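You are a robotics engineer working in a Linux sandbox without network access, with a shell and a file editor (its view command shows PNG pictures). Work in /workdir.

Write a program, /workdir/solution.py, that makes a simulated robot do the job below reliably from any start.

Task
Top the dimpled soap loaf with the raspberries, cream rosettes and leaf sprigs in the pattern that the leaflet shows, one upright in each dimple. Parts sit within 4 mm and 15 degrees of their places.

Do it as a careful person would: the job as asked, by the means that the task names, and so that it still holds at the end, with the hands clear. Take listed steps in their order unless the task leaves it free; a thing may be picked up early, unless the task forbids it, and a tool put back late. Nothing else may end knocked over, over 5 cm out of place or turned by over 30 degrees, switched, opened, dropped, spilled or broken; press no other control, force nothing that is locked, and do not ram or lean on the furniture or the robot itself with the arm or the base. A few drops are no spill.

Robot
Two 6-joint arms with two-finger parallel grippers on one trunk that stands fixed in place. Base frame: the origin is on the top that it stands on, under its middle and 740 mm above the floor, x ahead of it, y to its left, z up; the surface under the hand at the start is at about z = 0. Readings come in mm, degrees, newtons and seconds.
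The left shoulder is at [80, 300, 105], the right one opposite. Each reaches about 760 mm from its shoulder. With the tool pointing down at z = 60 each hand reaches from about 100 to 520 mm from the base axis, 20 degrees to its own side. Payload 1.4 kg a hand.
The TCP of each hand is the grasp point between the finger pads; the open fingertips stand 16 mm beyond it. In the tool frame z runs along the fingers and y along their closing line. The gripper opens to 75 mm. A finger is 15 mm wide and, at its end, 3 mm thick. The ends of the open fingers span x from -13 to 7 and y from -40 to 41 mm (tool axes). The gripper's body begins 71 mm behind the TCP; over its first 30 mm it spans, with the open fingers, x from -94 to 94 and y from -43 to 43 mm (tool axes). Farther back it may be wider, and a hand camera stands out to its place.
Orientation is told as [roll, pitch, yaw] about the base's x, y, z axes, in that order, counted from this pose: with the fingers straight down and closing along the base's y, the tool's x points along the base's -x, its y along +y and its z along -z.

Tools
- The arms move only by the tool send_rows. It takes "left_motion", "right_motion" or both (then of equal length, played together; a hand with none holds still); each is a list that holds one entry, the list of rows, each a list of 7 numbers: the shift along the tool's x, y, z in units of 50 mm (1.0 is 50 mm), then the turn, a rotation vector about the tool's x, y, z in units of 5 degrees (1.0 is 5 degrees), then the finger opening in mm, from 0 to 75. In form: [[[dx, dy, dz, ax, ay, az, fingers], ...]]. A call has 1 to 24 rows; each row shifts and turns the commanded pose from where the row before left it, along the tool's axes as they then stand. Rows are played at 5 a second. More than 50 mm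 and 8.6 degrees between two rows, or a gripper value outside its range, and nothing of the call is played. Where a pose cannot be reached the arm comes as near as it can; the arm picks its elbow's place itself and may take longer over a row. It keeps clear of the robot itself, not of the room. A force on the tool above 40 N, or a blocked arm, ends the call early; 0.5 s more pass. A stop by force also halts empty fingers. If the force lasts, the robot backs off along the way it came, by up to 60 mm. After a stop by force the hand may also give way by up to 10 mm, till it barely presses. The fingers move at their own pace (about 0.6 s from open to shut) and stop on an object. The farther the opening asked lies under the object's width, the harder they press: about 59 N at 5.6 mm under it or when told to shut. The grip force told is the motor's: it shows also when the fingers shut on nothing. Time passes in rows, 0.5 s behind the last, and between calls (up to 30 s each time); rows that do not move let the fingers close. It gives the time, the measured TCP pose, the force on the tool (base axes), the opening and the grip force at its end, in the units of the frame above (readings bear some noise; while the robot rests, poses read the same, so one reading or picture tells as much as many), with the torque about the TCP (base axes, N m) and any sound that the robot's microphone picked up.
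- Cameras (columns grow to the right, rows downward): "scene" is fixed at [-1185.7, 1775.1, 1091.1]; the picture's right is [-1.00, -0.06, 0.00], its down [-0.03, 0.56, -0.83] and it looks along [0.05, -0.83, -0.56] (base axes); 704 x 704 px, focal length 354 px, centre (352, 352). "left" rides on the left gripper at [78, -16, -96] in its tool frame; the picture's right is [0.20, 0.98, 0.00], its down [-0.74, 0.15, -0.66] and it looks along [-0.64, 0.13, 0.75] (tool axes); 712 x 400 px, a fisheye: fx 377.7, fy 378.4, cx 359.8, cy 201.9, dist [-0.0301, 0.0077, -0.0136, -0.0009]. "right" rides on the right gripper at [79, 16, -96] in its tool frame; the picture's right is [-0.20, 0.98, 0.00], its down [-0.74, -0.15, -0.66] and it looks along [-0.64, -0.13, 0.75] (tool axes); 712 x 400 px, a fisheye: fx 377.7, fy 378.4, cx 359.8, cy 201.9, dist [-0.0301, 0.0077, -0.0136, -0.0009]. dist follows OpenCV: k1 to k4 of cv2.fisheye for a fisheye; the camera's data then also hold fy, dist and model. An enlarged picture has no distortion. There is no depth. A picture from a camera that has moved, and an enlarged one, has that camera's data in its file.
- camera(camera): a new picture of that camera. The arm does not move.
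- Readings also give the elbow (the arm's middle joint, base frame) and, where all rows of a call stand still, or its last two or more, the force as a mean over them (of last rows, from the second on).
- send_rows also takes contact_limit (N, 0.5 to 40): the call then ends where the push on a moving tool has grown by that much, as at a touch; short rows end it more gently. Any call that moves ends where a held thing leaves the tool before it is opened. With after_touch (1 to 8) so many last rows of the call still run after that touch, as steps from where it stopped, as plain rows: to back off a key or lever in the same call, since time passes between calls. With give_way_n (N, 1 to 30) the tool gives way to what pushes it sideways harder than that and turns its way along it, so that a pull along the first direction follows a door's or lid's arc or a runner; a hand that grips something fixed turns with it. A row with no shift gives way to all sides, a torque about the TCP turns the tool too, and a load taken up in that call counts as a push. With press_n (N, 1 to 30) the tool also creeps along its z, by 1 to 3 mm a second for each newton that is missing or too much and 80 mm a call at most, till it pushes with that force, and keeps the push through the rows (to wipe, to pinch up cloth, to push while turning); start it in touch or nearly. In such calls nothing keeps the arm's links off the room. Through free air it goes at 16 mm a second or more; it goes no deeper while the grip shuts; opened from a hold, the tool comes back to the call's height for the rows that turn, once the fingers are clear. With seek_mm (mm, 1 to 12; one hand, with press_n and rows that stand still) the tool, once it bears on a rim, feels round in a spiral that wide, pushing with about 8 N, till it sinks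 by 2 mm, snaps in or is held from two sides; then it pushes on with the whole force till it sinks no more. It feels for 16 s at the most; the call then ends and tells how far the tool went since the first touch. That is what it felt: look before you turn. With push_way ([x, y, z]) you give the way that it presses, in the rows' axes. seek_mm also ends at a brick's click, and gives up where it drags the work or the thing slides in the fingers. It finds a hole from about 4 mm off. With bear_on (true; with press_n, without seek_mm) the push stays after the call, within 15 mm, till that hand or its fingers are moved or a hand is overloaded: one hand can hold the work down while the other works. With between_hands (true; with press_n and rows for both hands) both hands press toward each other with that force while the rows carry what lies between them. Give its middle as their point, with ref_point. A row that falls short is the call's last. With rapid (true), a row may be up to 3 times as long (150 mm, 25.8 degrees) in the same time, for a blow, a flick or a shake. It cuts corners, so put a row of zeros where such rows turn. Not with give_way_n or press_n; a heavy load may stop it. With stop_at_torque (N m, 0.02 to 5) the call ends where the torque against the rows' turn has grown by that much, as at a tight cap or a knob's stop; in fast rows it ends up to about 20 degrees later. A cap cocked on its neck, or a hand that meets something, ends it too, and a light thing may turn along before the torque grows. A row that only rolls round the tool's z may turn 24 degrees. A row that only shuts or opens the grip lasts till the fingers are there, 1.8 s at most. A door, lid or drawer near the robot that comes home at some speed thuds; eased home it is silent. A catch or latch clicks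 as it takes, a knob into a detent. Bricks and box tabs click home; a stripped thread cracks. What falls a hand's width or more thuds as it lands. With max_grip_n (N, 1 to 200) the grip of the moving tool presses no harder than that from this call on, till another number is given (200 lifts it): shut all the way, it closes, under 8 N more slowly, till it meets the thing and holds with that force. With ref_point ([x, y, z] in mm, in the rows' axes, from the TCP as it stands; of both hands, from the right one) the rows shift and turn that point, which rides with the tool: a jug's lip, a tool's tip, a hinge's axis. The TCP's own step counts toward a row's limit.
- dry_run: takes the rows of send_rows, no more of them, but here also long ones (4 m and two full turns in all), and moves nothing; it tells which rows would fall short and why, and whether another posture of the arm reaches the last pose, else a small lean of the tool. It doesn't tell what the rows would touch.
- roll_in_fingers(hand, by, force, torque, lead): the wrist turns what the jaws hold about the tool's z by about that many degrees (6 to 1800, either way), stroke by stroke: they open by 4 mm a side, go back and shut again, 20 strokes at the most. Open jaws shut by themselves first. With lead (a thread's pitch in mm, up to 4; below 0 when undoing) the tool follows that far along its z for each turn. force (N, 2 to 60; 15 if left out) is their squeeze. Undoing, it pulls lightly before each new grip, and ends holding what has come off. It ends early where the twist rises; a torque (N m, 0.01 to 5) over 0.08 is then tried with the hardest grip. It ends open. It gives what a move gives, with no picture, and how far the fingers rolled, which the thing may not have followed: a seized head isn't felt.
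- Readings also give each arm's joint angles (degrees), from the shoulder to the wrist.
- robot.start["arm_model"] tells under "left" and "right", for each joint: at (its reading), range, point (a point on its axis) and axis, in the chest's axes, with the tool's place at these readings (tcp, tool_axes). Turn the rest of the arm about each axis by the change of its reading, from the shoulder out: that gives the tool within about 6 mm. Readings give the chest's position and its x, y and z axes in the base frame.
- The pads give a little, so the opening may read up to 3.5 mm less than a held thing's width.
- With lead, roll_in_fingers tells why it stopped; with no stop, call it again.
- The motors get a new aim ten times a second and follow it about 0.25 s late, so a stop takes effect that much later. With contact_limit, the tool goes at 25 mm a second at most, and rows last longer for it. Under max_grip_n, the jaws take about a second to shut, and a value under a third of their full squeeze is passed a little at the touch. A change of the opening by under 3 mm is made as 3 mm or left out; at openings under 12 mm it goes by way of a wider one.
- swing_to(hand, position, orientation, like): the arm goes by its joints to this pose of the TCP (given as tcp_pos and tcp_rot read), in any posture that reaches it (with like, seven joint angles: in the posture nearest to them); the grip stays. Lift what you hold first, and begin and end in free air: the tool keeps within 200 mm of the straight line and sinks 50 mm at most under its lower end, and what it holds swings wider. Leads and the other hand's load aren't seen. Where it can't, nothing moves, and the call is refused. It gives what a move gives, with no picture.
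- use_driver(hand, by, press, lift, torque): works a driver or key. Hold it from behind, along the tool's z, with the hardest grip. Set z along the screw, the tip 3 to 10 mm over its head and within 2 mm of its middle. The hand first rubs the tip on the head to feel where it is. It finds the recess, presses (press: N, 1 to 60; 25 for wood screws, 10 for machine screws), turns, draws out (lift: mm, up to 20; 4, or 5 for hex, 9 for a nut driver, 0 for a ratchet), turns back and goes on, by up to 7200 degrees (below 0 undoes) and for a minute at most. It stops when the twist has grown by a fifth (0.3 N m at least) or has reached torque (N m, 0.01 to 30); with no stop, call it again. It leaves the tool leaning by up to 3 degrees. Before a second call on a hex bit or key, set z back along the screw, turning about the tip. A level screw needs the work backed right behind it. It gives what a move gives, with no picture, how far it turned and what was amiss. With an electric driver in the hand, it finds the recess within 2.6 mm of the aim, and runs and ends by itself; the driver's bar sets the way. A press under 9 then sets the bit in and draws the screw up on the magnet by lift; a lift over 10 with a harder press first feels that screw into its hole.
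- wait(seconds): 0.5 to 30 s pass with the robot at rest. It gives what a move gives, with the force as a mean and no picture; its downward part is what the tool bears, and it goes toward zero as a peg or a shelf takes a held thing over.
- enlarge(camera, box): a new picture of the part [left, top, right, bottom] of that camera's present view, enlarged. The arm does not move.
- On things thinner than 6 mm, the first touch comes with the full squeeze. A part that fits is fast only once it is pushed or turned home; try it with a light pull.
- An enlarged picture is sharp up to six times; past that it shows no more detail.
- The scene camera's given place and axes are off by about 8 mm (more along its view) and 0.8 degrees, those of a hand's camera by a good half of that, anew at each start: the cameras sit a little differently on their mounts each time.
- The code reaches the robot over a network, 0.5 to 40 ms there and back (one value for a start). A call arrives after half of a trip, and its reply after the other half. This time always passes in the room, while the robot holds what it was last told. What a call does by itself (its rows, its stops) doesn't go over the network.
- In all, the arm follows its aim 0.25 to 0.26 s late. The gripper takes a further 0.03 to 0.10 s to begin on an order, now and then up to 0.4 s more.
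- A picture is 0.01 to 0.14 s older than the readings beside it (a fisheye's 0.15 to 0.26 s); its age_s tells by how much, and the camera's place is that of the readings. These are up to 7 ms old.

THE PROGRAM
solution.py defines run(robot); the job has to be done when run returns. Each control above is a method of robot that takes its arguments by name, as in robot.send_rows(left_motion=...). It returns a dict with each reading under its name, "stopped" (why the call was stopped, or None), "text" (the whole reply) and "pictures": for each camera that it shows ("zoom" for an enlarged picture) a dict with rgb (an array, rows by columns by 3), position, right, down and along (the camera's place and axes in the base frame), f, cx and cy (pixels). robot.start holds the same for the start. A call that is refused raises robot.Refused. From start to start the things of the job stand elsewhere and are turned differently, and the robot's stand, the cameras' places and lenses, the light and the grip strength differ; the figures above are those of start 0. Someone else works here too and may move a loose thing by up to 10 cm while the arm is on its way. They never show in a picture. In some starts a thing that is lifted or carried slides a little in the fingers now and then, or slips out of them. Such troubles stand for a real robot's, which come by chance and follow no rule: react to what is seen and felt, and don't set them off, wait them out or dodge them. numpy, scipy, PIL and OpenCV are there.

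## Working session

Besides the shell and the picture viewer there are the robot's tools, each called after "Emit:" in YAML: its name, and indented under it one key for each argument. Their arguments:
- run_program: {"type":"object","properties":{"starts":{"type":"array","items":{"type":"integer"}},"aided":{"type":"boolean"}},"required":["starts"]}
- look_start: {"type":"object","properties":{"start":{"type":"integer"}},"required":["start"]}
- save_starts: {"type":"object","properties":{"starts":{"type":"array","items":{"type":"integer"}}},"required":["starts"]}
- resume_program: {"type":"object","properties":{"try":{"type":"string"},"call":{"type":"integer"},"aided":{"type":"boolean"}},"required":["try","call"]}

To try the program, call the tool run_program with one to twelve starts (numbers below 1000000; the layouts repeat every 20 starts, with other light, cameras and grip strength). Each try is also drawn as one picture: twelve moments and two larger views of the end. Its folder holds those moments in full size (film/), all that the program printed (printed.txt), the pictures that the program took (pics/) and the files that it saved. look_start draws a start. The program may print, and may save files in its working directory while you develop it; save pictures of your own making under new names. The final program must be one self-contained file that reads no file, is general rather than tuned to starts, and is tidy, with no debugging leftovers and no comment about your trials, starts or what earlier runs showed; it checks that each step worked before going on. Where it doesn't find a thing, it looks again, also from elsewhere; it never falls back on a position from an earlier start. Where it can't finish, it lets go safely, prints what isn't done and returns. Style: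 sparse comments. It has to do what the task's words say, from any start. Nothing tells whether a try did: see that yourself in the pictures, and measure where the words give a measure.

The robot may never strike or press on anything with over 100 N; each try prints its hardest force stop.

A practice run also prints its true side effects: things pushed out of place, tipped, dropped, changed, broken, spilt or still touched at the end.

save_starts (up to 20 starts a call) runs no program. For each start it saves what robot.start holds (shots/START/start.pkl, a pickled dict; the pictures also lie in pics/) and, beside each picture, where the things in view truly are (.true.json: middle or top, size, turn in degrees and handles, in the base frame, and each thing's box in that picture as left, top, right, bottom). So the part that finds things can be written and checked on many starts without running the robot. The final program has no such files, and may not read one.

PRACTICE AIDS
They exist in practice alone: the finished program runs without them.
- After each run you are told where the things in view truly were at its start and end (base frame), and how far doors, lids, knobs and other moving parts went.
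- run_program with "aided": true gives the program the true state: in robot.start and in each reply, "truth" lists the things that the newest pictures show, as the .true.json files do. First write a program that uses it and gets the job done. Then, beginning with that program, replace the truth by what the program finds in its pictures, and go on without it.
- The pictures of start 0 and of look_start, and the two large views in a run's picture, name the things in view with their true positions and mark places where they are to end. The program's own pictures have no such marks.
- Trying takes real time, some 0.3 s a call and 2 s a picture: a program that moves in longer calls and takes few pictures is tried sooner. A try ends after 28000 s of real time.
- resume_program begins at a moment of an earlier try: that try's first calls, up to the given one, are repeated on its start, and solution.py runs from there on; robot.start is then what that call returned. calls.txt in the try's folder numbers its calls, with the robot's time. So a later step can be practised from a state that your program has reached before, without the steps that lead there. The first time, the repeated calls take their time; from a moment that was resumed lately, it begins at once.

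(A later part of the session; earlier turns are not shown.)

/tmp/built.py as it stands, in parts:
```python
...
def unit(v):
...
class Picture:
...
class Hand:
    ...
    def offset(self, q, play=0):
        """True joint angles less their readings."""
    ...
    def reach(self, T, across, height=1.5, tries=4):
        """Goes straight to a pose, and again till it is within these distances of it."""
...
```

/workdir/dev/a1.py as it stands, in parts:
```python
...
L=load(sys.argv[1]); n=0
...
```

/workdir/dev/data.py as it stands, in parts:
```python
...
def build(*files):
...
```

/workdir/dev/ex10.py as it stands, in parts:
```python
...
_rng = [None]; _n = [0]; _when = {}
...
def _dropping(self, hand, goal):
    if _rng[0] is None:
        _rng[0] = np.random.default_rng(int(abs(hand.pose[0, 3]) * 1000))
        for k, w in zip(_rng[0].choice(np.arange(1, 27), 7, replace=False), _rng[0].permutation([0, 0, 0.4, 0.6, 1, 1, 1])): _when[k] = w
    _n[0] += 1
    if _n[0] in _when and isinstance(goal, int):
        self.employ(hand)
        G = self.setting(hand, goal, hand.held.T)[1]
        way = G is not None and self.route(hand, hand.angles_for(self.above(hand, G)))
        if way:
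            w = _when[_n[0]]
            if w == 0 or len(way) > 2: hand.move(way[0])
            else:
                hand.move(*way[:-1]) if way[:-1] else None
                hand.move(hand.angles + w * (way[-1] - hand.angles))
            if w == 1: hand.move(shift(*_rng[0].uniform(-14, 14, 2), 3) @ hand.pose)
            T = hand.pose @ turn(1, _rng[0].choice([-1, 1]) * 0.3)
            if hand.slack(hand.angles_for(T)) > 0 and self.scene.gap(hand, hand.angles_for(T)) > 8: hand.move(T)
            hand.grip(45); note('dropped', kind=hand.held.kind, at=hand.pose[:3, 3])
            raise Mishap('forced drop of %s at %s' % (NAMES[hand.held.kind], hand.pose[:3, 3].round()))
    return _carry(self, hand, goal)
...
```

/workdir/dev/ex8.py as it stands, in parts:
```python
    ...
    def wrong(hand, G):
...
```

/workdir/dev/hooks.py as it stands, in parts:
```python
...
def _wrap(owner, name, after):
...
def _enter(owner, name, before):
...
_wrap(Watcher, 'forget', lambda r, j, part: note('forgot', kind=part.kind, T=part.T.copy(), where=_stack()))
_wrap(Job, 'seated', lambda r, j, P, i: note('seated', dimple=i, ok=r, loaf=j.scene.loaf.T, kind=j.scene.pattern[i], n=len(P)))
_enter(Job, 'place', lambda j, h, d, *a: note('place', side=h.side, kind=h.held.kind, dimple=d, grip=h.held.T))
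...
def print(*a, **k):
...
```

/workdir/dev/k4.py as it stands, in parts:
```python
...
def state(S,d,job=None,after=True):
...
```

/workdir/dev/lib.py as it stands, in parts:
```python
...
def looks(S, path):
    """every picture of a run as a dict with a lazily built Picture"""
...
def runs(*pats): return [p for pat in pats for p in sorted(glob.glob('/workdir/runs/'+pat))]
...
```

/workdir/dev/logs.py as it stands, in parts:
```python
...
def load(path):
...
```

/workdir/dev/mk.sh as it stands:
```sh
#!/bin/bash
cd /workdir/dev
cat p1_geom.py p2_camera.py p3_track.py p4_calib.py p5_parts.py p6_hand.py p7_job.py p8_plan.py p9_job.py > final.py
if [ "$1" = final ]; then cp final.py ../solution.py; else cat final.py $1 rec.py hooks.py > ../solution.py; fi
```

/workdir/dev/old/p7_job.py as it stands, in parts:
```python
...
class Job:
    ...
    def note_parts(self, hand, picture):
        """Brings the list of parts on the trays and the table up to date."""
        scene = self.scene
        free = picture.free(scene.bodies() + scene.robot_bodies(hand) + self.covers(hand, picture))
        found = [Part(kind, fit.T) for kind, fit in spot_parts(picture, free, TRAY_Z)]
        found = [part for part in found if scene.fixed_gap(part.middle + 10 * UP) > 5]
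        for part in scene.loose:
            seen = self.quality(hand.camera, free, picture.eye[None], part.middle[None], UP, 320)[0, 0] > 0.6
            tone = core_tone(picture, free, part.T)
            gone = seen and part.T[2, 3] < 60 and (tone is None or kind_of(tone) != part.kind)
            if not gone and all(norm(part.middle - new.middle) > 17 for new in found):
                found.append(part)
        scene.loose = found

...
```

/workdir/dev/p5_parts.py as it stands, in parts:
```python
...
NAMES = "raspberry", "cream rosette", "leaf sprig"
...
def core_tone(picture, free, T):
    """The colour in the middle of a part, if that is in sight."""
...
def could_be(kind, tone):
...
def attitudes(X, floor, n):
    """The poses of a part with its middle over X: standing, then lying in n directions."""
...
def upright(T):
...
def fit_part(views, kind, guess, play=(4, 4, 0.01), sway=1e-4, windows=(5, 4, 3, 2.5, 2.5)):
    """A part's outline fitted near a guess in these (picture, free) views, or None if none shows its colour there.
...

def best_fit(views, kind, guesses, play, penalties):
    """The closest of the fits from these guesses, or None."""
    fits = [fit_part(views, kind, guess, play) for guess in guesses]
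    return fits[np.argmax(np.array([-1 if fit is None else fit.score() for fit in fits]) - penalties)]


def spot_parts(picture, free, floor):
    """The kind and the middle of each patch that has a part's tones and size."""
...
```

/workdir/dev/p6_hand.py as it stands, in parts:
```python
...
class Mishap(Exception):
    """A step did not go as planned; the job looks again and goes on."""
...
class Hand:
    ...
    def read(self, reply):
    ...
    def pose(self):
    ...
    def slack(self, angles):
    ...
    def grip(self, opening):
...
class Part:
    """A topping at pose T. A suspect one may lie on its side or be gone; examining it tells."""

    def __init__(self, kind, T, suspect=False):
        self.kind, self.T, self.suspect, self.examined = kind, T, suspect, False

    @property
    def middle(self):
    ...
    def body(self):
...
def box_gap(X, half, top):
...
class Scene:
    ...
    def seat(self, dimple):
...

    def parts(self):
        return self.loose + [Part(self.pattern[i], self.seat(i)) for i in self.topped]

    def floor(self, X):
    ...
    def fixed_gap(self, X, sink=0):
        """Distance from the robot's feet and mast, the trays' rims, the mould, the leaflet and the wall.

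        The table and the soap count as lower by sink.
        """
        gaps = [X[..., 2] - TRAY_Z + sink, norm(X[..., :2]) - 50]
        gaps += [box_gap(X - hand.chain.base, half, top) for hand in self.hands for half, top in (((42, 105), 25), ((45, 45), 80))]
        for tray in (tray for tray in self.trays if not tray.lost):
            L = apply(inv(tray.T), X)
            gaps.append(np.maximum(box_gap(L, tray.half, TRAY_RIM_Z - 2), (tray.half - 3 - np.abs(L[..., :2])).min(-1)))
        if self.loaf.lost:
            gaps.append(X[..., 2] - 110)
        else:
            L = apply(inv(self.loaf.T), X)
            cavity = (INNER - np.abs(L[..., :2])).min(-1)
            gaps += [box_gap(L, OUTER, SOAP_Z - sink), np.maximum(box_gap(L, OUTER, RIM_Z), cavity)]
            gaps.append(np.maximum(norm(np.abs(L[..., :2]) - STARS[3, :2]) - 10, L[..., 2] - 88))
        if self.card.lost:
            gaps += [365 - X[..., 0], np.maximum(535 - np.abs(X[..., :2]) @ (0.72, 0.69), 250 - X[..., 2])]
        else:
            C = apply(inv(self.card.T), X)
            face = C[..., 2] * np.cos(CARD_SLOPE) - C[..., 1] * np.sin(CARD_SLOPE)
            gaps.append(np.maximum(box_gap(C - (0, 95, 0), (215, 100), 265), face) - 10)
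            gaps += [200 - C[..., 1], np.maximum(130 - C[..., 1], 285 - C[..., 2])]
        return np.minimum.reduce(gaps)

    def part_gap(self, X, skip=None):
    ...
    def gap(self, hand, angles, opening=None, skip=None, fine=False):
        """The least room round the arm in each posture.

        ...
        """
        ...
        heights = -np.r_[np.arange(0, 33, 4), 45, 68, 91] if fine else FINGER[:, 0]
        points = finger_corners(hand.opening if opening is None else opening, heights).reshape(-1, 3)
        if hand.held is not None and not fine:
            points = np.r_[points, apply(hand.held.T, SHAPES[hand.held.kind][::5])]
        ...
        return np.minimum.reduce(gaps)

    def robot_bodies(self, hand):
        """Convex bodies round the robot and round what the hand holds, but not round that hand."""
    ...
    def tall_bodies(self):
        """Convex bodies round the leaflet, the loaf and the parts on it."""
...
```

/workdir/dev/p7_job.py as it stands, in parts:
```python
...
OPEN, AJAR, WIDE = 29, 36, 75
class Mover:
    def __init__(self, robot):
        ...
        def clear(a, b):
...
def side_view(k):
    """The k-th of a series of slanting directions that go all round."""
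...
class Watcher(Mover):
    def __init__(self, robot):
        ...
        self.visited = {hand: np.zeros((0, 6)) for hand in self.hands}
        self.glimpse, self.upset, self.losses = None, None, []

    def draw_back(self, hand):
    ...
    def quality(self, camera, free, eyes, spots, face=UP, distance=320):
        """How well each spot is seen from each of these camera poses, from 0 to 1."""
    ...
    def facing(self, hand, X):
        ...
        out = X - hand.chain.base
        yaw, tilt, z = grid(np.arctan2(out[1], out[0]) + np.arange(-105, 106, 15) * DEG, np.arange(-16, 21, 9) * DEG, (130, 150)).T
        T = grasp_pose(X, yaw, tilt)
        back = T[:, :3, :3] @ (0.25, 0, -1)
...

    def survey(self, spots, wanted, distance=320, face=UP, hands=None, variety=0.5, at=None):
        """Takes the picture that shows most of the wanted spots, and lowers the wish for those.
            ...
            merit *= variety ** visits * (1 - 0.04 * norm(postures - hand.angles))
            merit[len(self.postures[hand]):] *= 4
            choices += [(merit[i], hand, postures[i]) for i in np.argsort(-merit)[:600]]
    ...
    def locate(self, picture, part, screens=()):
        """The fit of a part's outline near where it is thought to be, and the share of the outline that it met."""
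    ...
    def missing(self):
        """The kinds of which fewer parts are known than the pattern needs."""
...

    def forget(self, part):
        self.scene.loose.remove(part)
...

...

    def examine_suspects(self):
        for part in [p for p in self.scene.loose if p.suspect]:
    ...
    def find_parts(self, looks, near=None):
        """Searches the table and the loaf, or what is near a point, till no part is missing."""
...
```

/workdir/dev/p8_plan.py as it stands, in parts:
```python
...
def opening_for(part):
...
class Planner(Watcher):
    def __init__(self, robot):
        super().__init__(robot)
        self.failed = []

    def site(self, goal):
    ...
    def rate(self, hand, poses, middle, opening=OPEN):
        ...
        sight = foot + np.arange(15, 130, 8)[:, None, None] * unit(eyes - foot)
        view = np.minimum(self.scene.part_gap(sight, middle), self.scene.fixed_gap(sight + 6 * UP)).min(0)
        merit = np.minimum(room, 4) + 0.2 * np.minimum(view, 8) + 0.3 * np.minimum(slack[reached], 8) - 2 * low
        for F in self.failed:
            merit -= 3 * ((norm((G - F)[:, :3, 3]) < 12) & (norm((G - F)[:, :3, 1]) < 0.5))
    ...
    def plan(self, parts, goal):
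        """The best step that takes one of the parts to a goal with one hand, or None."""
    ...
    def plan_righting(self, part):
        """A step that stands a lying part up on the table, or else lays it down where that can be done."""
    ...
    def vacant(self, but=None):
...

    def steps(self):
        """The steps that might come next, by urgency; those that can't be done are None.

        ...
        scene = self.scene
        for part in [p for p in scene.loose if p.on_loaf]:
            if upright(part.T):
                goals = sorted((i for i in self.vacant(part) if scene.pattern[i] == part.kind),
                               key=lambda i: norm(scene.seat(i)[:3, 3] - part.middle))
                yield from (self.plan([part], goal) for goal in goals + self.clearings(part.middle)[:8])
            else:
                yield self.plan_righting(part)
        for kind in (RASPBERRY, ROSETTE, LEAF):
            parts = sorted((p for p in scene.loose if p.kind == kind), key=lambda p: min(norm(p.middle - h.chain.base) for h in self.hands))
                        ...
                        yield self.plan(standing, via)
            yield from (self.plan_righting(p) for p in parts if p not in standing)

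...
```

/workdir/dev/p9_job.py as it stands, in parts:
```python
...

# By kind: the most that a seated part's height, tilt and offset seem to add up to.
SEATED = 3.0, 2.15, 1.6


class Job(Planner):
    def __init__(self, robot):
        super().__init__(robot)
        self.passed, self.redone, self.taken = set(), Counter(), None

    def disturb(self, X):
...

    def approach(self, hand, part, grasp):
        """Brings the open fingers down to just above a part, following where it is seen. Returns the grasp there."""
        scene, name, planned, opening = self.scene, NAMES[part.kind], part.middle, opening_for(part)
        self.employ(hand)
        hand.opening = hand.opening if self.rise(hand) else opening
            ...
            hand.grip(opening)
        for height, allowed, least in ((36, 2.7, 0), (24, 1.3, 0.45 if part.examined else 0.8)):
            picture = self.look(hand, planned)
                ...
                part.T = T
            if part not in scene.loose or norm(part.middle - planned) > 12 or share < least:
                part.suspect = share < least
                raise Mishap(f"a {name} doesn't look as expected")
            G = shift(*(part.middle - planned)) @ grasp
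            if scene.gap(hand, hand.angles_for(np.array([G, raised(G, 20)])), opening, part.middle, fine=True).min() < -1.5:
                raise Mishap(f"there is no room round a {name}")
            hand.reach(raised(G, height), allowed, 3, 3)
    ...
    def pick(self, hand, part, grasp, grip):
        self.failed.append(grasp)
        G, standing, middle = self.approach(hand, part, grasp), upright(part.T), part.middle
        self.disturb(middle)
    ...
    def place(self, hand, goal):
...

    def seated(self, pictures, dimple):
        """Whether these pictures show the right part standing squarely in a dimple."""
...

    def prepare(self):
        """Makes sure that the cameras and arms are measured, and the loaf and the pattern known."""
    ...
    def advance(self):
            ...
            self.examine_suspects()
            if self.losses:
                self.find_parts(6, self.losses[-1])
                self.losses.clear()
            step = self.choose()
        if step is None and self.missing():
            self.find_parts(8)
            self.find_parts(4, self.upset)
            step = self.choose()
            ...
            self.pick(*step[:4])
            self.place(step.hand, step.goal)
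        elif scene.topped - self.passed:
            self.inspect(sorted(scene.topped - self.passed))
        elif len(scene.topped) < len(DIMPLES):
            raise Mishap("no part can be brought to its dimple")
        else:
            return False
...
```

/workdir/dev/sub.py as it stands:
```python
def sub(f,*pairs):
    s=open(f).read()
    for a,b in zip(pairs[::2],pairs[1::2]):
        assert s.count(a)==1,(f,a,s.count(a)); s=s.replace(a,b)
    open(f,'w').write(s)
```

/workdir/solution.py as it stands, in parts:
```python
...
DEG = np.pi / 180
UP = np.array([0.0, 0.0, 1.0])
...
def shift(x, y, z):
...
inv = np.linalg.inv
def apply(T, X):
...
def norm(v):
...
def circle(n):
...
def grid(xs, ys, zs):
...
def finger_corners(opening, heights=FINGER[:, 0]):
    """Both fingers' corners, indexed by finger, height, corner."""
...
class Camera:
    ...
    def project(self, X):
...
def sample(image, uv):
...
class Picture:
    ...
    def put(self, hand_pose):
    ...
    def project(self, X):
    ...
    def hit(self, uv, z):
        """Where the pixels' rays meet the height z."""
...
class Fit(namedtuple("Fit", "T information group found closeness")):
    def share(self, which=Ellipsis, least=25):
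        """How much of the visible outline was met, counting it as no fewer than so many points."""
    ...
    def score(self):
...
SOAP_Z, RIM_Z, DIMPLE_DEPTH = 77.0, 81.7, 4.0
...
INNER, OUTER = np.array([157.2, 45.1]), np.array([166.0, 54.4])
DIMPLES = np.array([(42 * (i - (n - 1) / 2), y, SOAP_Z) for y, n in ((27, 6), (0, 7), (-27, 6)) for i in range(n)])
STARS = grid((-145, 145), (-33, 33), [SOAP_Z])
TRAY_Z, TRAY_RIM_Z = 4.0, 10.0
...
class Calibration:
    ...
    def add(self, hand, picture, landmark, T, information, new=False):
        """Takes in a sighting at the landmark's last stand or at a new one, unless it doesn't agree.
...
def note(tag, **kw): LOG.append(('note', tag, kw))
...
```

```bash
cd /workdir/dev; python3 - <<'E'
from sub import sub
s=open('p7_job.py').read()
a=s.index('    def forget(self, part):'); b=s.index('    def examine_suspects(self):')
s=s[:a]+'''    def note_loss(self, X):
        self.loss, self.searched, self.wary = X, False, True

    def forget(self, part):
        self.scene.loose.remove(part)
        self.note_loss(part.middle)

    def note_spot(self, picture, free, screens, kind, X):
        """Takes what is spotted at X for a known part or for a new one."""
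        scene, floor = self.scene, self.scene.floor(X)
        X = picture.hit(picture.project(X), floor + 10)
        part = Part(kind, shift(*centre_on(self.view(picture, X, screens), kind, X, floor)[:2], floor), self.wary)
        part.T, share = self.locate(picture, part, screens)
        same = [p for p in scene.parts() if min(norm(p.middle - X), norm(p.middle - part.middle)) < 17]
        if same:
            if share > 0.55 and not same[0].examined and norm(X - picture.eye[:3, 3]) < 300:
                same[0].kind, same[0].T = kind, part.T
        elif sample(free, picture.project(X + 12 * circle(12))).min() > 2:
            if share > 0.65 or self.wary and kind in self.missing():
                scene.loose.append(part)

    def note_parts(self, hand, picture):
        """Brings the list of loose parts up to date. The loaf is searched only after something went wrong."""
        scene = self.scene
        robot = scene.robot_bodies(hand)
        screens = robot + scene.tall_bodies()
        free = picture.free(screens)
        for part in [p for p in scene.loose if not p.on_loaf]:
            seen = self.quality(hand.camera, free, picture.eye[None], part.middle[None])[0, 0] > 0.6
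            if seen and not could_be(part.kind, core_tone(picture, free, part.T)):
                self.forget(part)
        for kind, X in spot_parts(picture, free, TRAY_Z):
            if scene.fixed_gap(X + 10 * UP) > 5:
                self.note_spot(picture, free, screens, kind, X)
        if self.wary and self.missing() and scene.loaf in picture.shows:
            stars = [apply(scene.loaf.T, star + grid((-9, 9), (-9, 9), (0, 10))) for star in STARS]
            others = stars + [part.body() for part in scene.parts() if part.on_loaf]
            for kind, X in spot_parts(picture, picture.free(robot + others), SOAP_Z):
                if kind in self.missing() and box_gap(apply(inv(scene.loaf.T), X), INNER, 200) < -4:
                    self.note_spot(picture, picture.free(robot), robot + stars, kind, X)

    def fit_attitudes(self, picture, part):
        """Score and pose of a part as standing and as lying in each direction."""
        view = self.view(picture, part.middle)
        X = centre_on(view, part.kind, part.middle, self.scene.floor(part.middle))
        for T in attitudes(X, self.scene.floor(X), 12):
            fit = fit_part([view], part.kind, T, (4, 4, 3))
            if fit is None:
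                yield 0, T
            else:
                seen = apply(fit.T, 10 * UP)
                yield fit.score() + 0.015 * upright(T), shift(*picture.hit(picture.project(seen), apply(T, 10 * UP)[2]) - seen) @ fit.T

    def examine(self, part):
        """Looks at a part from several sides to tell whether it stands or lies; forgets it if it isn't there."""
        scene, rows, scores = self.scene, [], np.zeros(2)
        for k in range(7):
            spots = part.middle + 12 * circle(8)
            hand, picture = self.survey(spots, np.ones(8), 170, side_view(k), at=part.middle)
            if self.quality(hand.camera, picture.free(scene.robot_bodies(hand)), picture.eye[None], spots, UP, 200).mean() > 0.3:
                rows.append(list(self.fit_attitudes(picture, part)))
                scores = np.mean([[score for score, _ in row] for row in rows], 0)
            if len(rows) > 2 and (scores.max() < 0.2 or scores.max() > 0.4 and abs(scores[0] - scores[1:].max()) > 0.04):
                break
        part.suspect, part.examined = False, part.examined + 1
        if scores.max() > 0.3:
            weights, poses = zip(*(row[scores.argmax()] for row in rows))
            part.T = poses[np.argmax(weights)]
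            part.T[:3, 3] += np.average([apply(T, 10 * UP) for T in poses], 0, np.power(weights, 4)) - part.middle
        if scores.max() <= 0.3 or any(norm(p.middle - part.middle) < 12 for p in scene.parts() if p is not part):
            self.forget(part)

'''+s[b:]
open('p7_job.py','w').write(s)
sub('p7_job.py','''        self.glimpse, self.upset, self.losses = None, None, []
''','''        self.glimpse, self.loss, self.searched, self.wary = None, None, True, False
''')
sub('p5_parts.py','''def best_fit(''','''def centre_on(view, kind, X, floor):
    """Roughly the middle of the part that a view shows near X."""
    fit = fit_part([view], kind, shift(*X[:2], floor), (6, 6, 0.01), windows=(8, 6, 4))
    return X if fit is None else apply(fit.T, 10 * UP)


def best_fit(''')
sub('p6_hand.py','''    def __init__(self, kind, T, suspect=False):
        self.kind, self.T, self.suspect, self.examined = kind, T, suspect, False
''','''    def __init__(self, kind, T, suspect=False, dimple=None):
        self.kind, self.T, self.suspect, self.dimple, self.examined = kind, T, suspect, dimple, 0
''','''    def parts(self):
        return self.loose + [Part(self.pattern[i], self.seat(i)) for i in self.topped]
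''','''    def seated(self):
        return [Part(self.pattern[i], self.seat(i), dimple=i) for i in sorted(self.topped)]

    def parts(self):
        return self.loose + self.seated()
''','(tray.half - 3 - np.abs(L[..., :2]))','(tray.half - 6 - np.abs(L[..., :2]))',
'''        points = finger_corners(hand.opening if opening is None else opening, heights).reshape(-1, 3)
''','''        corners = finger_corners(hand.opening if opening is None else opening, heights)
        points = np.r_[corners.reshape(-1, 3), corners[:, 0].mean(1)]
''')
sub('p8_plan.py','''        view = np.minimum(self.scene.part_gap(sight, middle), self.scene.fixed_gap(sight + 6 * UP)).min(0)
        merit = np.minimum(room, 4) + 0.2 * np.minimum(view, 8) + 0.3 * np.minimum(slack[reached], 8) - 2 * low
''','''        past_parts, past_rest = self.scene.part_gap(sight, middle).min(0), self.scene.fixed_gap(sight + 6 * UP).min(0)
        view = 0.2 * np.minimum(np.minimum(past_parts, past_rest), 8) + 0.7 * np.clip(past_rest - 6, -15, 0)
        merit = np.minimum(room, 4) + view + 0.3 * np.minimum(slack[reached], 8) - 2 * low
''','''        self.failed = []
''','''        self.failed, self.redone = [], Counter()
''','''    def steps(self):
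''','''    def rescues(self, stray):
        """Steps that deal with a stray part on the loaf, or else make room round it."""
        scene, clearings = self.scene, self.clearings(stray.middle)[:8]
        if upright(stray.T):
            goals = sorted((i for i in self.vacant(stray) if scene.pattern[i] == stray.kind),
                           key=lambda i: norm(scene.seat(i)[:3, 3] - stray.middle))
            yield from (self.plan([stray], goal) for goal in goals + clearings)
        else:
            yield self.plan_righting(stray)
        for part in sorted(scene.seated(), key=lambda p: norm(p.middle - stray.middle)):
            if norm(part.middle - stray.middle) < 48 and self.redone[part.dimple] < 2:
                yield from (self.plan([part], goal) for goal in clearings)

    def steps(self):
''','''        for part in [p for p in scene.loose if p.on_loaf]:
            if upright(part.T):
                goals = sorted((i for i in self.vacant(part) if scene.pattern[i] == part.kind),
                               key=lambda i: norm(scene.seat(i)[:3, 3] - part.middle))
                yield from (self.plan([part], goal) for goal in goals + self.clearings(part.middle)[:8])
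            else:
                yield self.plan_righting(part)
''','''        for part in scene.loose:
            if part.on_loaf:
                yield from self.rescues(part)
''','''yield from (self.plan_righting(p) for p in parts if p not in standing)''','''yield from (self.plan_righting(p) for p in parts if p not in standing and not p.on_loaf)''')
s=open('p9_job.py').read()
a=s.index('    def seated(self, pictures, dimple):'); b=s.index('    def prepare(self):')
s=s[:a]+'''    def misfit(self, pictures, part):
        """By how much a part's height, tilt and offset from its seat exceed the usual in these pictures."""
        views = [self.view(picture, part.middle) for picture in pictures if norm(picture.eye[:3, 3] - part.middle) < 260]
        fit = fit_part(views, part.kind, part.T, (3, 3, 2), 0.2, (4, 3, 2.5, 2.5, 2.5))
        if fit is None or fit.share() < 0.8:
            return np.inf
        off = apply(fit.T, 10 * UP) - part.middle
        return off[2] + 0.07 * norm(fit.T[:2, 2]) / DEG + 0.5 * norm(off[:2]) - USUAL_MISFIT[part.kind]

    def picture_dimples(self, dimples):
        """Pictures of these dimples from several sides, set by where they show the loaf."""
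        loaf, wanted, views = self.scene.loaf, np.ones(len(dimples)), []
        near = np.exp(-(norm(DIMPLES[dimples, None] - DIMPLES[dimples]) / 60) ** 2)
        for k in range(14):
            spots = apply(loaf.T, DIMPLES[dimples])
            _, picture = self.survey(spots, wanted, 170, side_view(k), variety=0.4, at=spots[np.argmax(near @ wanted)])
            if loaf in picture.shows:
                views.append((picture, inv(loaf.T) @ picture.hand))
            if len(views) > 3 and wanted.max() < 0.01:
                break
        if len(views) < 2:
            loaf.lost = True
            raise Mishap("the loaf can't be inspected")
        for picture, seen_from in views:
            picture.put(loaf.T @ seen_from)
        return [picture for picture, _ in views]

    def inspect(self, dimples):
        """Compares the parts in these dimples with the others.

        One that stands out gets a look of its own, and counts as loose again if it still does.
        """
        pictures = self.picture_dimples(dimples)
        misfits = {part.dimple: self.misfit(pictures, part) for part in self.scene.seated()}
        common = np.median([0, 0] + [misfit for misfit in misfits.values() if misfit < 3])
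        for i in dimples:
            if misfits[i] - common < 1.2:
                self.passed.add(i)
            elif len(dimples) > 1:
                self.inspect([i])
            elif self.redone[i] < 3:
                self.unseat(Part(self.scene.pattern[i], self.scene.seat(i), True, i))
            else:
                print(f"the {NAMES[self.scene.pattern[i]]} in dimple {i + 1} may not sit right")
                self.passed.add(i)

    def recover(self):
        """After a mishap: notes where a part was lost or missed, and opens empty fingers."""
        self.wary = True
        for hand in self.hands:
            if hand.held is not None:
                hand.grip(0)
            if hand.opening == 0 and (hand.held is None or hand.width < 12):
                hand.held = None
                self.note_loss(hand.pose[:3, 3])
                self.passed.clear()
                hand.grip(max(hand.width + 5, OPEN))

'''+s[b:]
open('p9_job.py','w').write(s)
sub('p9_job.py','''# By kind: the most that a seated part's height, tilt and offset seem to add up to.
SEATED = 3.0, 2.15, 1.6
''','''# By kind: what a seated part's height, tilt and offset seem to add up to.
USUAL_MISFIT = 1.6, 1.0, 0.6
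''','''        self.passed, self.redone, self.taken = set(), Counter(), None
''','''        self.passed, self.taken, self.stalls = set(), None, 0
''','''    def approach(self, hand, part, grasp):
''','''    def unseat(self, part):
        self.redone[part.dimple] += 1
        self.scene.topped.remove(part.dimple)
        self.scene.loose.append(part)
        part.dimple = None

    def approach(self, hand, part, grasp):
''','''        scene, name, planned, opening = self.scene, NAMES[part.kind], part.middle, opening_for(part)
''','''        scene, kind, planned, opening = self.scene, part.kind, part.middle, opening_for(part)
''','(24, 1.3, 0.45 if part.examined else 0.8)','(24, 1.3, (0.8, 0.45, 0)[min(part.examined, 2)])',
'''            if part not in scene.loose or norm(part.middle - planned) > 12 or share < least:
''','''            if part not in scene.loose or part.kind != kind or norm(part.middle - planned) > 12 or share < least:
''','''a {name} doesn't look''','''a {NAMES[kind]} doesn't look''','''round a {name}"''','''round a {NAMES[kind]}"''',
'''        self.failed.append(grasp)
        G, standing''','''        if part.dimple is not None:
            self.unseat(part)
        self.failed.append(grasp)
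        G, standing''',
'''            if self.losses:
                self.find_parts(6, self.losses[-1])
                self.losses.clear()
''','''            if not self.searched:
                self.find_parts(6, self.loss)
                self.searched = True
''','self.find_parts(4, self.upset)','self.find_parts(4, self.loss)',
'''        elif len(scene.topped) < len(DIMPLES):
            raise Mishap("no part can be brought to its dimple")
''','''        elif len(scene.topped) < len(DIMPLES) and self.stalls < 3:
            self.stalls += 1
            for part in scene.loose:
                part.suspect = True
            raise Mishap("no part can be brought to its dimple")
''')
sub('hooks.py',"""_wrap(Job, 'seated', lambda r, j, P, i: note('seated', dimple=i, ok=r, loaf=j.scene.loaf.T, kind=j.scene.pattern[i], n=len(P)))""",
"""_wrap(Job, 'misfit', lambda r, j, P, part: note('misfit', dimple=part.dimple, value=r, loaf=j.scene.loaf.T, kind=part.kind, pics=[(p.index, p.hand) for p in P]))
_enter(Job, 'inspect', lambda j, d: note('inspect', dimples=list(d)))
_enter(Job, 'unseat', lambda j, part: print('unseat', part.dimple, 'RWL'[part.kind], 'suspect' * part.suspect))""")
E
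./mk.sh; python3 -c "import ast;ast.parse(open('../solution.py').read())"; grep -n "upset\|losses" p*.py; cat a1.py | head -60
```

```text
"""call trace: a1.py RUN from to"""
import sys; from logs import *; from d1 import f,S
L=load(sys.argv[1]); n=0
for t,kw,r in L:
    if t not in('note','start'): n+=1
    if t=='send_rows': last=r
    if not int(sys.argv[2])<=n<=int(sys.argv[3]) or t!='note': continue
    w=r.get('where','').replace('<advance','')[:34]
    if kw=='move':
        g=r['goal']; print(n,r['side'][0],w,f(r['pose'][:3,3]),'miss '+f((r['pose']-g)[:3,3]) if g.ndim==2 else '','F',f(last[r['side']+'_ft_force']),'q',' '.join('%.0f'%v for v in r['q']/S.DEG),'bias',f(r['bias']/S.DEG))
    elif kw=='grip': print(n,w,r['to'],r['w'],f(r['pose'][:3,3]))
    elif kw=='look': lk=r
    elif kw=='looked': print(n,'look',lk['where'].split('<')[1],r['shows'],'jump',f((r['hand']-lk['pose'])[:3,3]))
    elif kw=='part': print(n,'  part',w,r['T'] is not None and (f((r['T']-r['guess'])[:3,3]),round(r['share'],2),r['n']))
    elif kw=='pick': print(n,'PICK',r['side'],r['kind'],f(r['T'][:3,3]))
    elif kw=='print': print(n,'>>',r['text'][:90])
```

```bash
cd /workdir/dev; python3 - <<'E'
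from sub import sub
sub('p9_job.py','''            self.place(step.hand, step.goal)
        elif''','''            self.place(step.hand, step.goal)
            self.stalls = 0
        elif''')
s=open('ex10.py').read()
s=s.replace("np.arange(1, 27), 7, replace=False), _rng[0].permutation([0, 0, 0.4, 0.6, 1, 1, 1])","np.arange(1, 21), 2, replace=False), [_rng[0].choice([0, 0.4, 0.6]), 1]")
s+='''
_lower = Job.lower; _m = [0]; _perch = []
def _perching(self, hand, G, lean):
    if not _perch: _perch.extend(_rng[0].choice(np.arange(1, 19), 3, replace=False))
    _m[0] += 1
    if _m[0] not in _perch: return _lower(self, hand, G, lean)
    a = _rng[0].uniform(0, 7); r = _rng[0].uniform(4, 6.5)
    hand.reach(shift(r * np.cos(a), r * np.sin(a), 3.5) @ G, 1, 1, 3); note('perched', at=G[:3, 3])
Job.lower = _perching
'''
open('ex11.py','w').write(s)
E
cat > x.py <<'E'
from k4 import *
import time
S=build(); D=looks(S,runs('016_start3')[0]); d=[d for d in D if 'examine' in d['where']][3]
job,hand,p=state(S,d); sc=job.scene
print(len(job.postures[hand]))
class Done(Exception): pass
def move(h,*way,**k):
    a=way[-1]; h.q=a-h.offset(a) if a.ndim==1 else h.q
for h in job.hands: h.move=S.partial(move,h); h.opening=75
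def look(h,at=None):
    q=S.Picture(h.camera,np.zeros((400,712,3),np.uint8),75,h.pose); q.shows=[sc.loaf]; v=q.eye[:3,3]-at
    print('   ',h.side,'px',q.project(at).round(),'dist %.0f'%S.norm(v),'polar %.0f az %.0f'%(np.degrees(np.arccos(S.unit(v)[2])),np.degrees(np.arctan2(v[1],v[0]))),'at',at.round()); return q
job.look=look
for X in (S.apply(sc.loaf.T,S.DIMPLES[9]),np.array([420,250,10.]),np.array([150,-100,10.]),np.array([520,0,10.])):
    print(X); t=time.time()
    for k in range(4): job.survey(X+12*S.circle(8),np.ones(8),170,S.side_view(k),at=X)
    print(time.time()-t)
job.picture_dimples(list(range(19))); print(); job.picture_dimples([3])
job.look=lambda h,at=None:p
job.survey=lambda *a,**k:(hand,p)
for q in list(sc.loose):
    if q.suspect or 1:
        t=time.time(); m=q.middle; job.examine(q); print(q.kind,m,q.middle,q.T[2,2],q in sc.loose,time.time()-t)
E
python3 x.py
```

```text
1115
[ 314.4   87.0   77.0]
    left px [ 356.0  138.0] dist 198 polar 25 az 48 at [ 314.0   87.0   77.0]
    left px [ 355.0  137.0] dist 200 polar 33 az 150 at [ 314.0   87.0   77.0]
    left px [ 355.0  138.0] dist 198 polar 16 az -95 at [ 314.0   87.0   77.0]
    left px [ 355.0  132.0] dist 208 polar 50 az 87 at [ 314.0   87.0   77.0]
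0.2198033332824707
[ 420.0  250.0   10.0]
    left px [ 352.0  109.0] dist 262 polar 11 az -62 at [ 420.0  250.0   10.0]
    left px [ 352.0  108.0] dist 267 polar 29 az -165 at [ 420.0  250.0   10.0]
    left px [ 352.0  107.0] dist 267 polar 29 az -75 at [ 420.0  250.0   10.0]
    left px [ 352.0  108.0] dist 267 polar 29 az 75 at [ 420.0  250.0   10.0]
0.2091994285583496
[ 150.0 -100.0   10.0]
    right px [ 368.0   98.0] dist 254 polar 18 az -51 at [ 150.0 -100.0   10.0]
    right px [ 368.0   98.0] dist 254 polar 18 az -171 at [ 150.0 -100.0   10.0]
    right px [ 368.0   97.0] dist 258 polar 27 az -107 at [ 150.0 -100.0   10.0]
    right px [ 368.0   98.0] dist 253 polar 10 az 118 at [ 150.0 -100.0   10.0]
0.18781328201293945
[ 520.0    0.0   10.0]
    right px [ 486.0   24.0] dist 277 polar 17 az -152 at [ 520.0    0.0   10.0]
    right px [ 369.0   91.0] dist 278 polar 44 az -167 at [ 520.0    0.0   10.0]
    right px [ 370.0   86.0] dist 302 polar 43 az -136 at [ 520.0    0.0   10.0]
    right px [ 197.0  169.0] dist 296 polar 20 az -168 at [ 520.0    0.0   10.0]
0.23124027252197266
    right px [ 508.0   50.0] dist 158 polar 47 az -52 at [ 314.0   87.0   77.0]
    left px [ 355.0  132.0] dist 208 polar 50 az 128 at [ 299.0  170.0   77.0]
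    right px [ 365.0  119.0] dist 199 polar 48 az -78 at [ 329.0    4.0   77.0]
    left px [ 130.0  205.0] dist 205 polar 53 az 71 at [ 307.0  128.0   77.0]
    right px [ 365.0  119.0] dist 199 polar 48 az 162 at [ 329.0    4.0   77.0]
    right px [ 364.0  125.0] dist 188 polar 14 az 102 at [ 329.0    4.0   77.0]
    left px [ 355.0  132.0] dist 208 polar 50 az 173 at [ 299.0  170.0   77.0]
    left px [ 355.0  132.0] dist 208 polar 50 az -142 at [ 299.0  170.0   77.0]
    left px [ 356.0  138.0] dist 198 polar 16 az 47 at [ 329.0    4.0   77.0]
    left px [ 355.0  132.0] dist 208 polar 50 az -164 at [ 292.0  211.0   77.0]
    right px [ 365.0  119.0] dist 199 polar 48 az -113 at [360.0 -12.0  77.0]
    left px [ 355.0  132.0] dist 208 polar 50 az 91 at [ 292.0  211.0   77.0]

    left px [  28.0  172.0] dist 175 polar 15 az 82 at [ 284.0  103.0   77.0]
    left px [ 489.0   32.0] dist 123 polar 50 az 147 at [ 284.0  103.0   77.0]
    left px [ 355.0  135.0] dist 203 polar 42 az -109 at [ 284.0  103.0   77.0]
    left px [ 645.0  244.0] dist 215 polar 14 az 22 at [ 284.0  103.0   77.0]
1 [ 269.0 -244.5   14.0] [ 269.0 -244.5   14.0] 0.9999999999999984 False 0.03867697715759277
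1 [ 271.0 -197.8   14.0] [ 271.0 -197.8   14.0] 0.9999999999999957 False 0.04178476333618164
1 [ 271.6 -152.1   14.0] [ 271.6 -152.1   14.0] 0.9999999999999931 False 0.03412055969238281
1 [ 313.5 -246.5   14.0] [ 313.5 -246.5   14.0] 0.9999999999999988 False 0.04148244857788086
1 [ 315.7 -198.9   14.0] [ 315.7 -198.9   14.0] 0.9999999999999942 False 0.034671783447265625
1 [ 316.9 -155.8   14.0] [ 316.9 -155.8   14.0] 0.9999999999999999 False 0.0395050048828125
2 [ 364.1 -202.9   14.0] [ 364.1 -202.9   14.0] 0.9999999999999987 False 0.03399491310119629
2 [ 377.3 -252.2   14.0] [ 377.3 -252.2   14.0] 0.9999999999999881 False 0.04036545753479004
0 [ 359.3  327.4   14.0] [ 359.3  327.4   14.0] 0.9999999999999984 False 0.034392595291137695
0 [ 363.7  369.3   14.0] [ 363.7  369.3   14.0] 0.999999999999999 False 0.05020451545715332
0 [ 366.9  424.9   14.0] [ 366.9  424.9   14.0] 0.999999999999999 False 0.045143842697143555
2 [ 409.3 -200.9   14.0] [ 409.3 -200.9   14.0] 0.9999999999999971 False 0.04584693908691406
2 [ 410.7 -156.2   14.0] [ 410.7 -156.2   14.0] 0.9999999999999925 False 0.04172778129577637
2 [ 365.4 -155.9   14.0] [ 365.4 -155.9   14.0] 0.9999999999999948 False 0.037583351135253906
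0 [ 300.8  117.1   87.0] [ 300.8  117.1   87.0] 0.9999999999999977 False 0.041170358657836914
```

```bash
cd /workdir/dev; python3 - <<'E'
from sub import sub
sub('p7_job.py','''        yaw, tilt, z = grid(np.arctan2(out[1], out[0]) + np.arange(-105, 106, 15) * DEG, np.arange(-16, 21, 9) * DEG, (130, 150)).T
''','''        yaws = np.arctan2(out[1], out[0]) + np.arange(-105, 106, 15) * DEG
        yaw, tilt, z = grid(yaws, np.arange(-16, 21, 9) * DEG, (min(X[2] + 92, 130), 150)).T
''','merit[len(self.postures[hand]):] *= 4','merit[len(self.postures[hand]):] *= 12')
E
cat > x.py <<'E'
from k4 import *
import time,sys,itertools
S=build(); KIND={'rasp':0,'crea':1,'leaf':2}
for path in runs(*sys.argv[1:]):
    D=looks(S,path); L=load(path+'/log.pkl'); job=None; eps=[]
    for i,(t,kw,r) in enumerate(L):
        if t=='note' and kw=='examine': eps.append([i,None,r])
        if t=='note' and kw=='examined': eps[-1][1]=i; eps[-1].append(r)
    out=[]
    for a,b,r,*old in eps:
        E=[d for d in D if b and a<d['i']<b]
        if not E: continue
        st=[]
        for d in E: job,hand,p=state(S,d,job); st.append((hand,p,d))
        it=itertools.cycle(st)
        def survey(*a,**k):
            hand,p,d=next(it); state(S,d,job); job.scene.loose=[q for q in job.scene.loose if S.norm(q.middle-part.middle)>3]+[part]; return hand,p
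        job.survey=survey; part=S.Part(r['kind'],r['T'].copy(),True); job.examine(part)
        P=[y for d in E for y in d['truth'] or [] if y['size'][0]<40 and KIND.get(y['name'][:4])==r['kind'] and S.norm(np.array(y['centre'])-part.middle)<22]
        tr='-' if not P else 'lie' if P[0]['tilt']>40 else 'up'
        me='-' if part not in job.scene.loose else 'up' if S.upright(part.T) else 'lie'
        out.append('%d%s:%s%s'%(E[0]['n'],'RWL'[r['kind']],me,'' if me==tr else '/true '+tr))
    print(path[-7:],' '.join(out))
E
time python3 x.py '016_start0' & time python3 x.py '016_start[38]'; wait
```

```text
_start3 188R:up 245R:lie 291R:lie 315R:up 356R:lie 375R:lie 408R:lie 432R:up 541W:up 751L:up/true - 817W:up 835L:up/true - 851W:up 866R:lie/true up 873L:up/true - 1036W:up 1046L:up/true -
_start8 141R:up 174R:up 310R:up 321R:up 334R:up 347R:up 370R:-/true up 468W:up 600L:up 671R:up 688L:lie 728L:lie 759R:up 808L:up/true - 815L:up/true - 903L:lie/true up 930L:lie 965L:up 1067W:up 1085L:up/true - 1185L:lie 1211L:lie 1239L:up
_start0 186R:up 277R:up 355R:-/true up 486W:up/true lie 505W:lie 547W:lie 576W:lie 614L:up 654W:up 662W:up 674R:up 684W:up 698W:up 711R:up 748W:lie 759W:lie 785W:up 817W:up 865L:up 887L:up 904L:up 984L:- 992W:- 1019L:- 1034L:- 1054L:lie 1072W:- 1118L:-/true lie 1136L:lie 1245L:up 1340W:lie 1358W:lie 1392W:lie 1436W:up/true lie 1466W:up 1486W:-/true up 1496W:up 1579L:up 1611W:up 1621W:- 1707L:up 1759W:-/true up 1792W:up 1830W:up 1847W:- 1861W:up 1891W:up 1925W:up 1960W:- 1980W:- 2037W:up 2061W:up 2156W:-/true up 2173W:- 2209W:up 2232W:-/true up 2252W:- 2301W:-
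real	0m30.873s
user	0m28.855s
sys	0m1.146s

real	0m35.978s
user	0m34.280s
sys	0m0.829s
```

```bash
cd /workdir/dev; ./mk.sh ex11.py; python3 -c "import ast;ast.parse(open('../solution.py').read())"; df -h /workdir | tail -1; du -sh ../runs
```

```text
/dev/vda        252G   11G   71G  14% /
7.1G	../runs
```

Emit:
run_program:
  starts: [20,21,22,24,25,26,29,31,33,35,37,39]
  aided: true

```text
start 20: the program ran to its end; ended at 1120 s after 645 calls; force stops 0; side effects: none; picture: runs/017_start20/film.png
truly, at the start (base frame, mm): dimpled soap loaf middle [247.0, -66.0, 44.0], turned 110.0 degrees; raspberry embed middle [322.0, 190.0, 14.0], turned -65.0 degrees; raspberry embed middle [226.0, 235.0, 14.0], turned -43.0 degrees; raspberry embed middle [272.0, 281.0, 14.0], turned 51.0 degrees; raspberry embed middle [272.0, 235.0, 14.0], turned 98.0 degrees; raspberry embed middle [272.0, 189.0, 14.0], turned 145.0 degrees; raspberry embed middle [318.0, 281.0, 14.0], turned -168.0 degrees; raspberry embed middle [318.0, 235.0, 14.0], turned -121.0 degrees; cream rosette middle [223.0, -299.0, 15.0], turned -90.0 degrees; cream rosette middle [223.0, -345.0, 15.0], turned -43.0 degrees; cream rosette middle [223.0, -391.0, 15.0], turned 4.0 degrees; cream rosette middle [269.0, -299.0, 15.0], turned 51.0 degrees; cream rosette middle [269.0, -345.0, 15.0], turned 98.0 degrees; cream rosette middle [269.0, -391.0, 15.0], turned 145.0 degrees; leaf sprig middle [317.0, -336.0, 17.0], turned -143.0 degrees; leaf sprig middle [351.0, -400.0, 17.0], turned 8.0 degrees
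truly, at the end (base frame, mm): dimpled soap loaf middle [247.0, -66.0, 44.0], turned 110.0 degrees; raspberry embed middle [204.0, 54.0, 83.0], turned -101.0 degrees; raspberry embed middle [292.0, -183.0, 83.0], turned 4.0 degrees; raspberry embed middle [293.0, -115.0, 83.0], turned 39.0 degrees; raspberry embed middle [202.0, -17.0, 85.0], turned 46.0 degrees; raspberry embed middle [232.0, -26.0, 83.0], turned 150.0 degrees; raspberry embed middle [250.0, 3.0, 83.0], turned -148.0 degrees; cream rosette middle [236.0, 44.0, 86.0], turned -7.0 degrees; cream rosette middle [218.0, 13.0, 84.0], turned 28.0 degrees; cream rosette middle [213.0, -57.0, 86.0], turned 84.0 degrees; cream rosette middle [259.0, -174.0, 84.0], turned -108.0 degrees; cream rosette middle [277.0, -145.0, 84.0], turned -142.0 degrees; leaf sprig middle [187.0, 24.0, 86.0], turned -102.0 degrees; leaf sprig middle [309.0, -155.0, 86.0], turned 51.0 degrees; leaf sprig middle [266.0, -37.0, 86.0], turned 45.0 degrees; leaf sprig middle [248.0, -67.0, 86.0], turned 125.0 degrees
[330] forced drop of cream rosette at [273. -91. 124.]
[618] unseat 3 W suspect
[627] unseat 4 R suspect
Traceback (most recent call last):
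  File "solution.py", line 1855, in run
    try: _run(Recorder(robot))
         ~~~~^^^^^^^^^^^^^^^^^
  File "solution.py", line 1794, in run
    Job(robot).work()
    ~~~~~~~~~~~~~~~^^
  File "solution.py", line 1873, in new
    before(*a, **k); return old(*a, **k)
                            ~~~^^^^^^^^^
  File "solution.py", line 1782, in work
    if not self.advance():
           ~~~~~~~~~~~~^^
  File "solution.py", line 1745, in advance
    self.inspect(sorted(scene.topped - self.passed))
    ~~~~~~~~~~~~^^^^^^^^^^^^^^^^^^^^^^^^^^^^^^^^^^^^
  File "solution.py", line 1873, in new
    before(*a, **k); return old(*a, **k)
                            ~~~^^^^^^^^^
  File "solution.py", line 1694, in inspect
    self.inspect([i])
    ~~~~~~~~~~~~^^^^^
  File "solution.py", line 1873, in new
    before(*a, **k); return old(*a, **k)
                            ~~~^^^^^^^^^
  File "solution.py", line 1688, in inspect
    misfits = {part.dimple: self.misfit(pictures, part) for part in self.scene.seated()}
                            ~~~~~~~~~~~^^^^^^^^^^^^^^^^
  File "solution.py", line 1867, in new
    r = old(*a, **k); after(r, *a, **k); return r
  File "solution.py", line 1658, in misfit
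    fit = fit_part(views, part.kind, part.T, (3, 3, 2), 0.2, (4, 3, 2.5, 2.5, 2.5))
  File "solution.py", line 1867, in new
    r = old(*a, **k); after(r, *a, **k); return r
                      ~~~~~^^^^^^^^^^^^
  File "solution.py", line 1902, in <lambda>
    _wrap(globals(), 'fit_part', lambda r, v, kind, guess, *a, **k: 'note_parts' in _stack() or 'examine' in _stack() or note('part', pic=v[0][0].index, kind=kind, guess=guess, eye=v[0][0].eye, T=r and r.T, share=r and r.share(), n=r and len(r.found), where=_stack()))
                                                                                                                                          ~^^^
IndexError: list index out of range
[645] real 2577 s, cpu 83 s, 2147 entries

start 21: the program ran to its end; ended at 1689 s after 949 calls; force stops 0; side effects: none; picture: runs/017_start21/film.png
truly, at the start (base frame, mm): dimpled soap loaf middle [226.0, -19.0, 44.0], turned -139.0 degrees; raspberry embed middle [226.0, 331.0, 14.0], turned -90.0 degrees; raspberry embed middle [226.0, 285.0, 14.0], turned -43.0 degrees; raspberry embed middle [226.0, 239.0, 14.0], turned 4.0 degrees; raspberry embed middle [272.0, 331.0, 14.0], turned 51.0 degrees; raspberry embed middle [272.0, 285.0, 14.0], turned 98.0 degrees; raspberry embed middle [272.0, 239.0, 14.0], turned 145.0 degrees; raspberry embed middle [318.0, 331.0, 14.0], turned -168.0 degrees; raspberry embed middle [318.0, 285.0, 14.0], turned -121.0 degrees; cream rosette middle [223.0, -249.0, 15.0], turned -90.0 degrees; cream rosette middle [223.0, -295.0, 15.0], turned -43.0 degrees; cream rosette middle [223.0, -341.0, 15.0], turned 4.0 degrees; cream rosette middle [269.0, -249.0, 15.0], turned 51.0 degrees; cream rosette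 middle [269.0, -295.0, 15.0], turned 98.0 degrees; cream rosette middle [363.0, -356.0, 15.0], turned -58.0 degrees; leaf sprig middle [315.0, -249.0, 17.0], turned -90.0 degrees
truly, at the end (base frame, mm): dimpled soap loaf middle [226.0, -19.0, 44.0], turned -139.0 degrees; raspberry embed middle [195.0, -80.0, 83.0], turned 178.0 degrees; raspberry embed middle [130.0, -100.0, 83.0], turned -127.0 degrees; raspberry embed middle [160.0, -39.0, 83.0], turned -41.0 degrees; raspberry embed middle [290.0, 2.0, 83.0], turned -10.0 degrees; raspberry embed middle [193.0, -45.0, 83.0], turned 64.0 degrees; raspberry embed middle [258.0, 10.0, 83.0], turned 103.0 degrees; raspberry embed middle [321.0, 63.0, 83.0], turned 145.0 degrees; raspberry embed middle [256.0, 44.0, 83.0], turned -164.0 degrees; cream rosette middle [324.0, 29.0, 84.0], turned -157.0 degrees; cream rosette middle [289.0, 36.0, 84.0], turned -11.0 degrees; cream rosette middle [225.0, 14.0, 84.0], turned 120.0 degrees; cream rosette middle [163.0, -74.0, 84.0], turned 121.0 degrees; cream rosette middle [129.0, -67.0, 84.0], turned -161.0 degrees; cream rosette middle [228.0, -54.0, 86.0], turned 115.0 degrees; leaf sprig middle [227.0, -20.0, 86.0], turned -33.0 degrees
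[143] forced drop of raspberry at [225. 241. 118.]
[302] forced drop of cream rosette at [280.  28. 120.]
[574] unseat 2 L suspect
[585] unseat 5 L suspect
[596] unseat 15 W suspect
[728] unseat 2 L suspect
[753] unseat 15 W suspect
[890] unseat 15 W suspect
[948] the cream rosette in dimple 16 may not sit right
[949] real 3694 s, cpu 123 s, 3348 entries

start 22: the program ran to its end; ended at 1577 s after 901 calls; force stops 0; side effects: none; picture: runs/017_start22/film.png
truly, at the start (base frame, mm): dimpled soap loaf middle [199.0, 92.0, 44.0], turned 84.0 degrees; raspberry embed middle [176.0, 431.0, 14.0], turned -90.0 degrees; raspberry embed middle [176.0, 385.0, 14.0], turned -43.0 degrees; raspberry embed middle [176.0, 339.0, 14.0], turned 4.0 degrees; raspberry embed middle [222.0, 431.0, 14.0], turned 51.0 degrees; raspberry embed middle [222.0, 385.0, 14.0], turned 98.0 degrees; raspberry embed middle [222.0, 339.0, 14.0], turned 145.0 degrees; raspberry embed middle [268.0, 431.0, 14.0], turned -168.0 degrees; raspberry embed middle [276.0, 333.0, 14.0], turned -150.0 degrees; cream rosette middle [302.0, -254.0, 15.0], turned -165.0 degrees; cream rosette middle [219.0, -241.0, 15.0], turned 145.0 degrees; leaf sprig middle [265.0, -149.0, 17.0], turned -90.0 degrees; leaf sprig middle [265.0, -241.0, 17.0], turned 4.0 degrees; leaf sprig middle [311.0, -149.0, 17.0], turned 51.0 degrees; leaf sprig middle [313.0, -214.0, 17.0], turned -116.0 degrees; raspberry tray middle [222.0, 385.0, 6.0], turned -90.0 degrees
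truly, at the end (base frame, mm): dimpled soap loaf middle [199.0, 92.0, 44.0], turned 84.0 degrees; raspberry embed middle [219.0, 28.0, 83.0], turned 162.0 degrees; raspberry embed middle [187.0, -33.0, 83.0], turned 179.0 degrees; raspberry embed middle [211.0, 218.0, 83.0], turned -77.0 degrees; raspberry embed middle [205.0, 132.0, 83.0], turned -29.0 degrees; raspberry embed middle [195.0, 51.0, 85.0], turned -6.0 degrees; raspberry embed middle [166.0, 32.0, 83.0], turned 119.0 degrees; raspberry embed middle [234.0, 152.0, 83.0], turned 135.0 degrees; raspberry embed middle [179.0, 156.0, 83.0], turned 161.0 degrees; cream rosette middle [238.0, 193.0, 84.0], turned -57.0 degrees; cream rosette middle [161.0, -9.0, 86.0], turned 178.0 degrees; cream rosette middle [190.0, 8.0, 84.0], turned 49.0 degrees; cream rosette middle [225.0, 68.0, 84.0], turned 32.0 degrees; cream rosette middle [208.0, 175.0, 84.0], turned 105.0 degrees; cream rosette middle [175.0, 116.0, 84.0], turned 158.0 degrees; leaf sprig middle [200.0, 92.0, 86.0], turned -37.0 degrees
[514] forced drop of leaf sprig at [149.  81. 124.]
[573] forced drop of leaf sprig at [264. -59. 121.]
[684] unseat 2 L suspect
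[730] a leaf sprig doesn't look as expected
[857] unseat 3 W suspect
[901] real 3573 s, cpu 115 s, 2797 entries

start 24: the program ran to its end; ended at 1217 s after 693 calls; force stops 0; side effects: none; picture: runs/017_start24/film.png
truly, at the start (base frame, mm): dimpled soap loaf middle [269.0, 40.0, 44.0], turned -110.0 degrees; raspberry embed middle [222.0, 379.0, 14.0], turned -88.0 degrees; raspberry embed middle [320.0, 285.0, 14.0], turned -170.0 degrees; raspberry embed middle [268.0, 380.0, 14.0], turned 53.0 degrees; raspberry embed middle [269.0, 334.0, 14.0], turned 100.0 degrees; raspberry embed middle [271.0, 288.0, 14.0], turned 147.0 degrees; raspberry embed middle [314.0, 382.0, 14.0], turned -166.0 degrees; raspberry embed middle [315.0, 336.0, 14.0], turned -119.0 degrees; cream rosette middle [223.0, -291.0, 15.0], turned 4.0 degrees; cream rosette middle [269.0, -199.0, 15.0], turned 51.0 degrees; cream rosette middle [269.0, -245.0, 15.0], turned 98.0 degrees; cream rosette middle [269.0, -291.0, 15.0], turned 145.0 degrees; leaf sprig middle [355.0, -283.0, 17.0], turned 10.0 degrees; leaf sprig middle [315.0, -245.0, 17.0], turned -43.0 degrees; leaf sprig middle [315.0, -291.0, 17.0], turned 4.0 degrees; leaf sprig middle [333.0, -194.0, 17.0], turned -37.0 degrees
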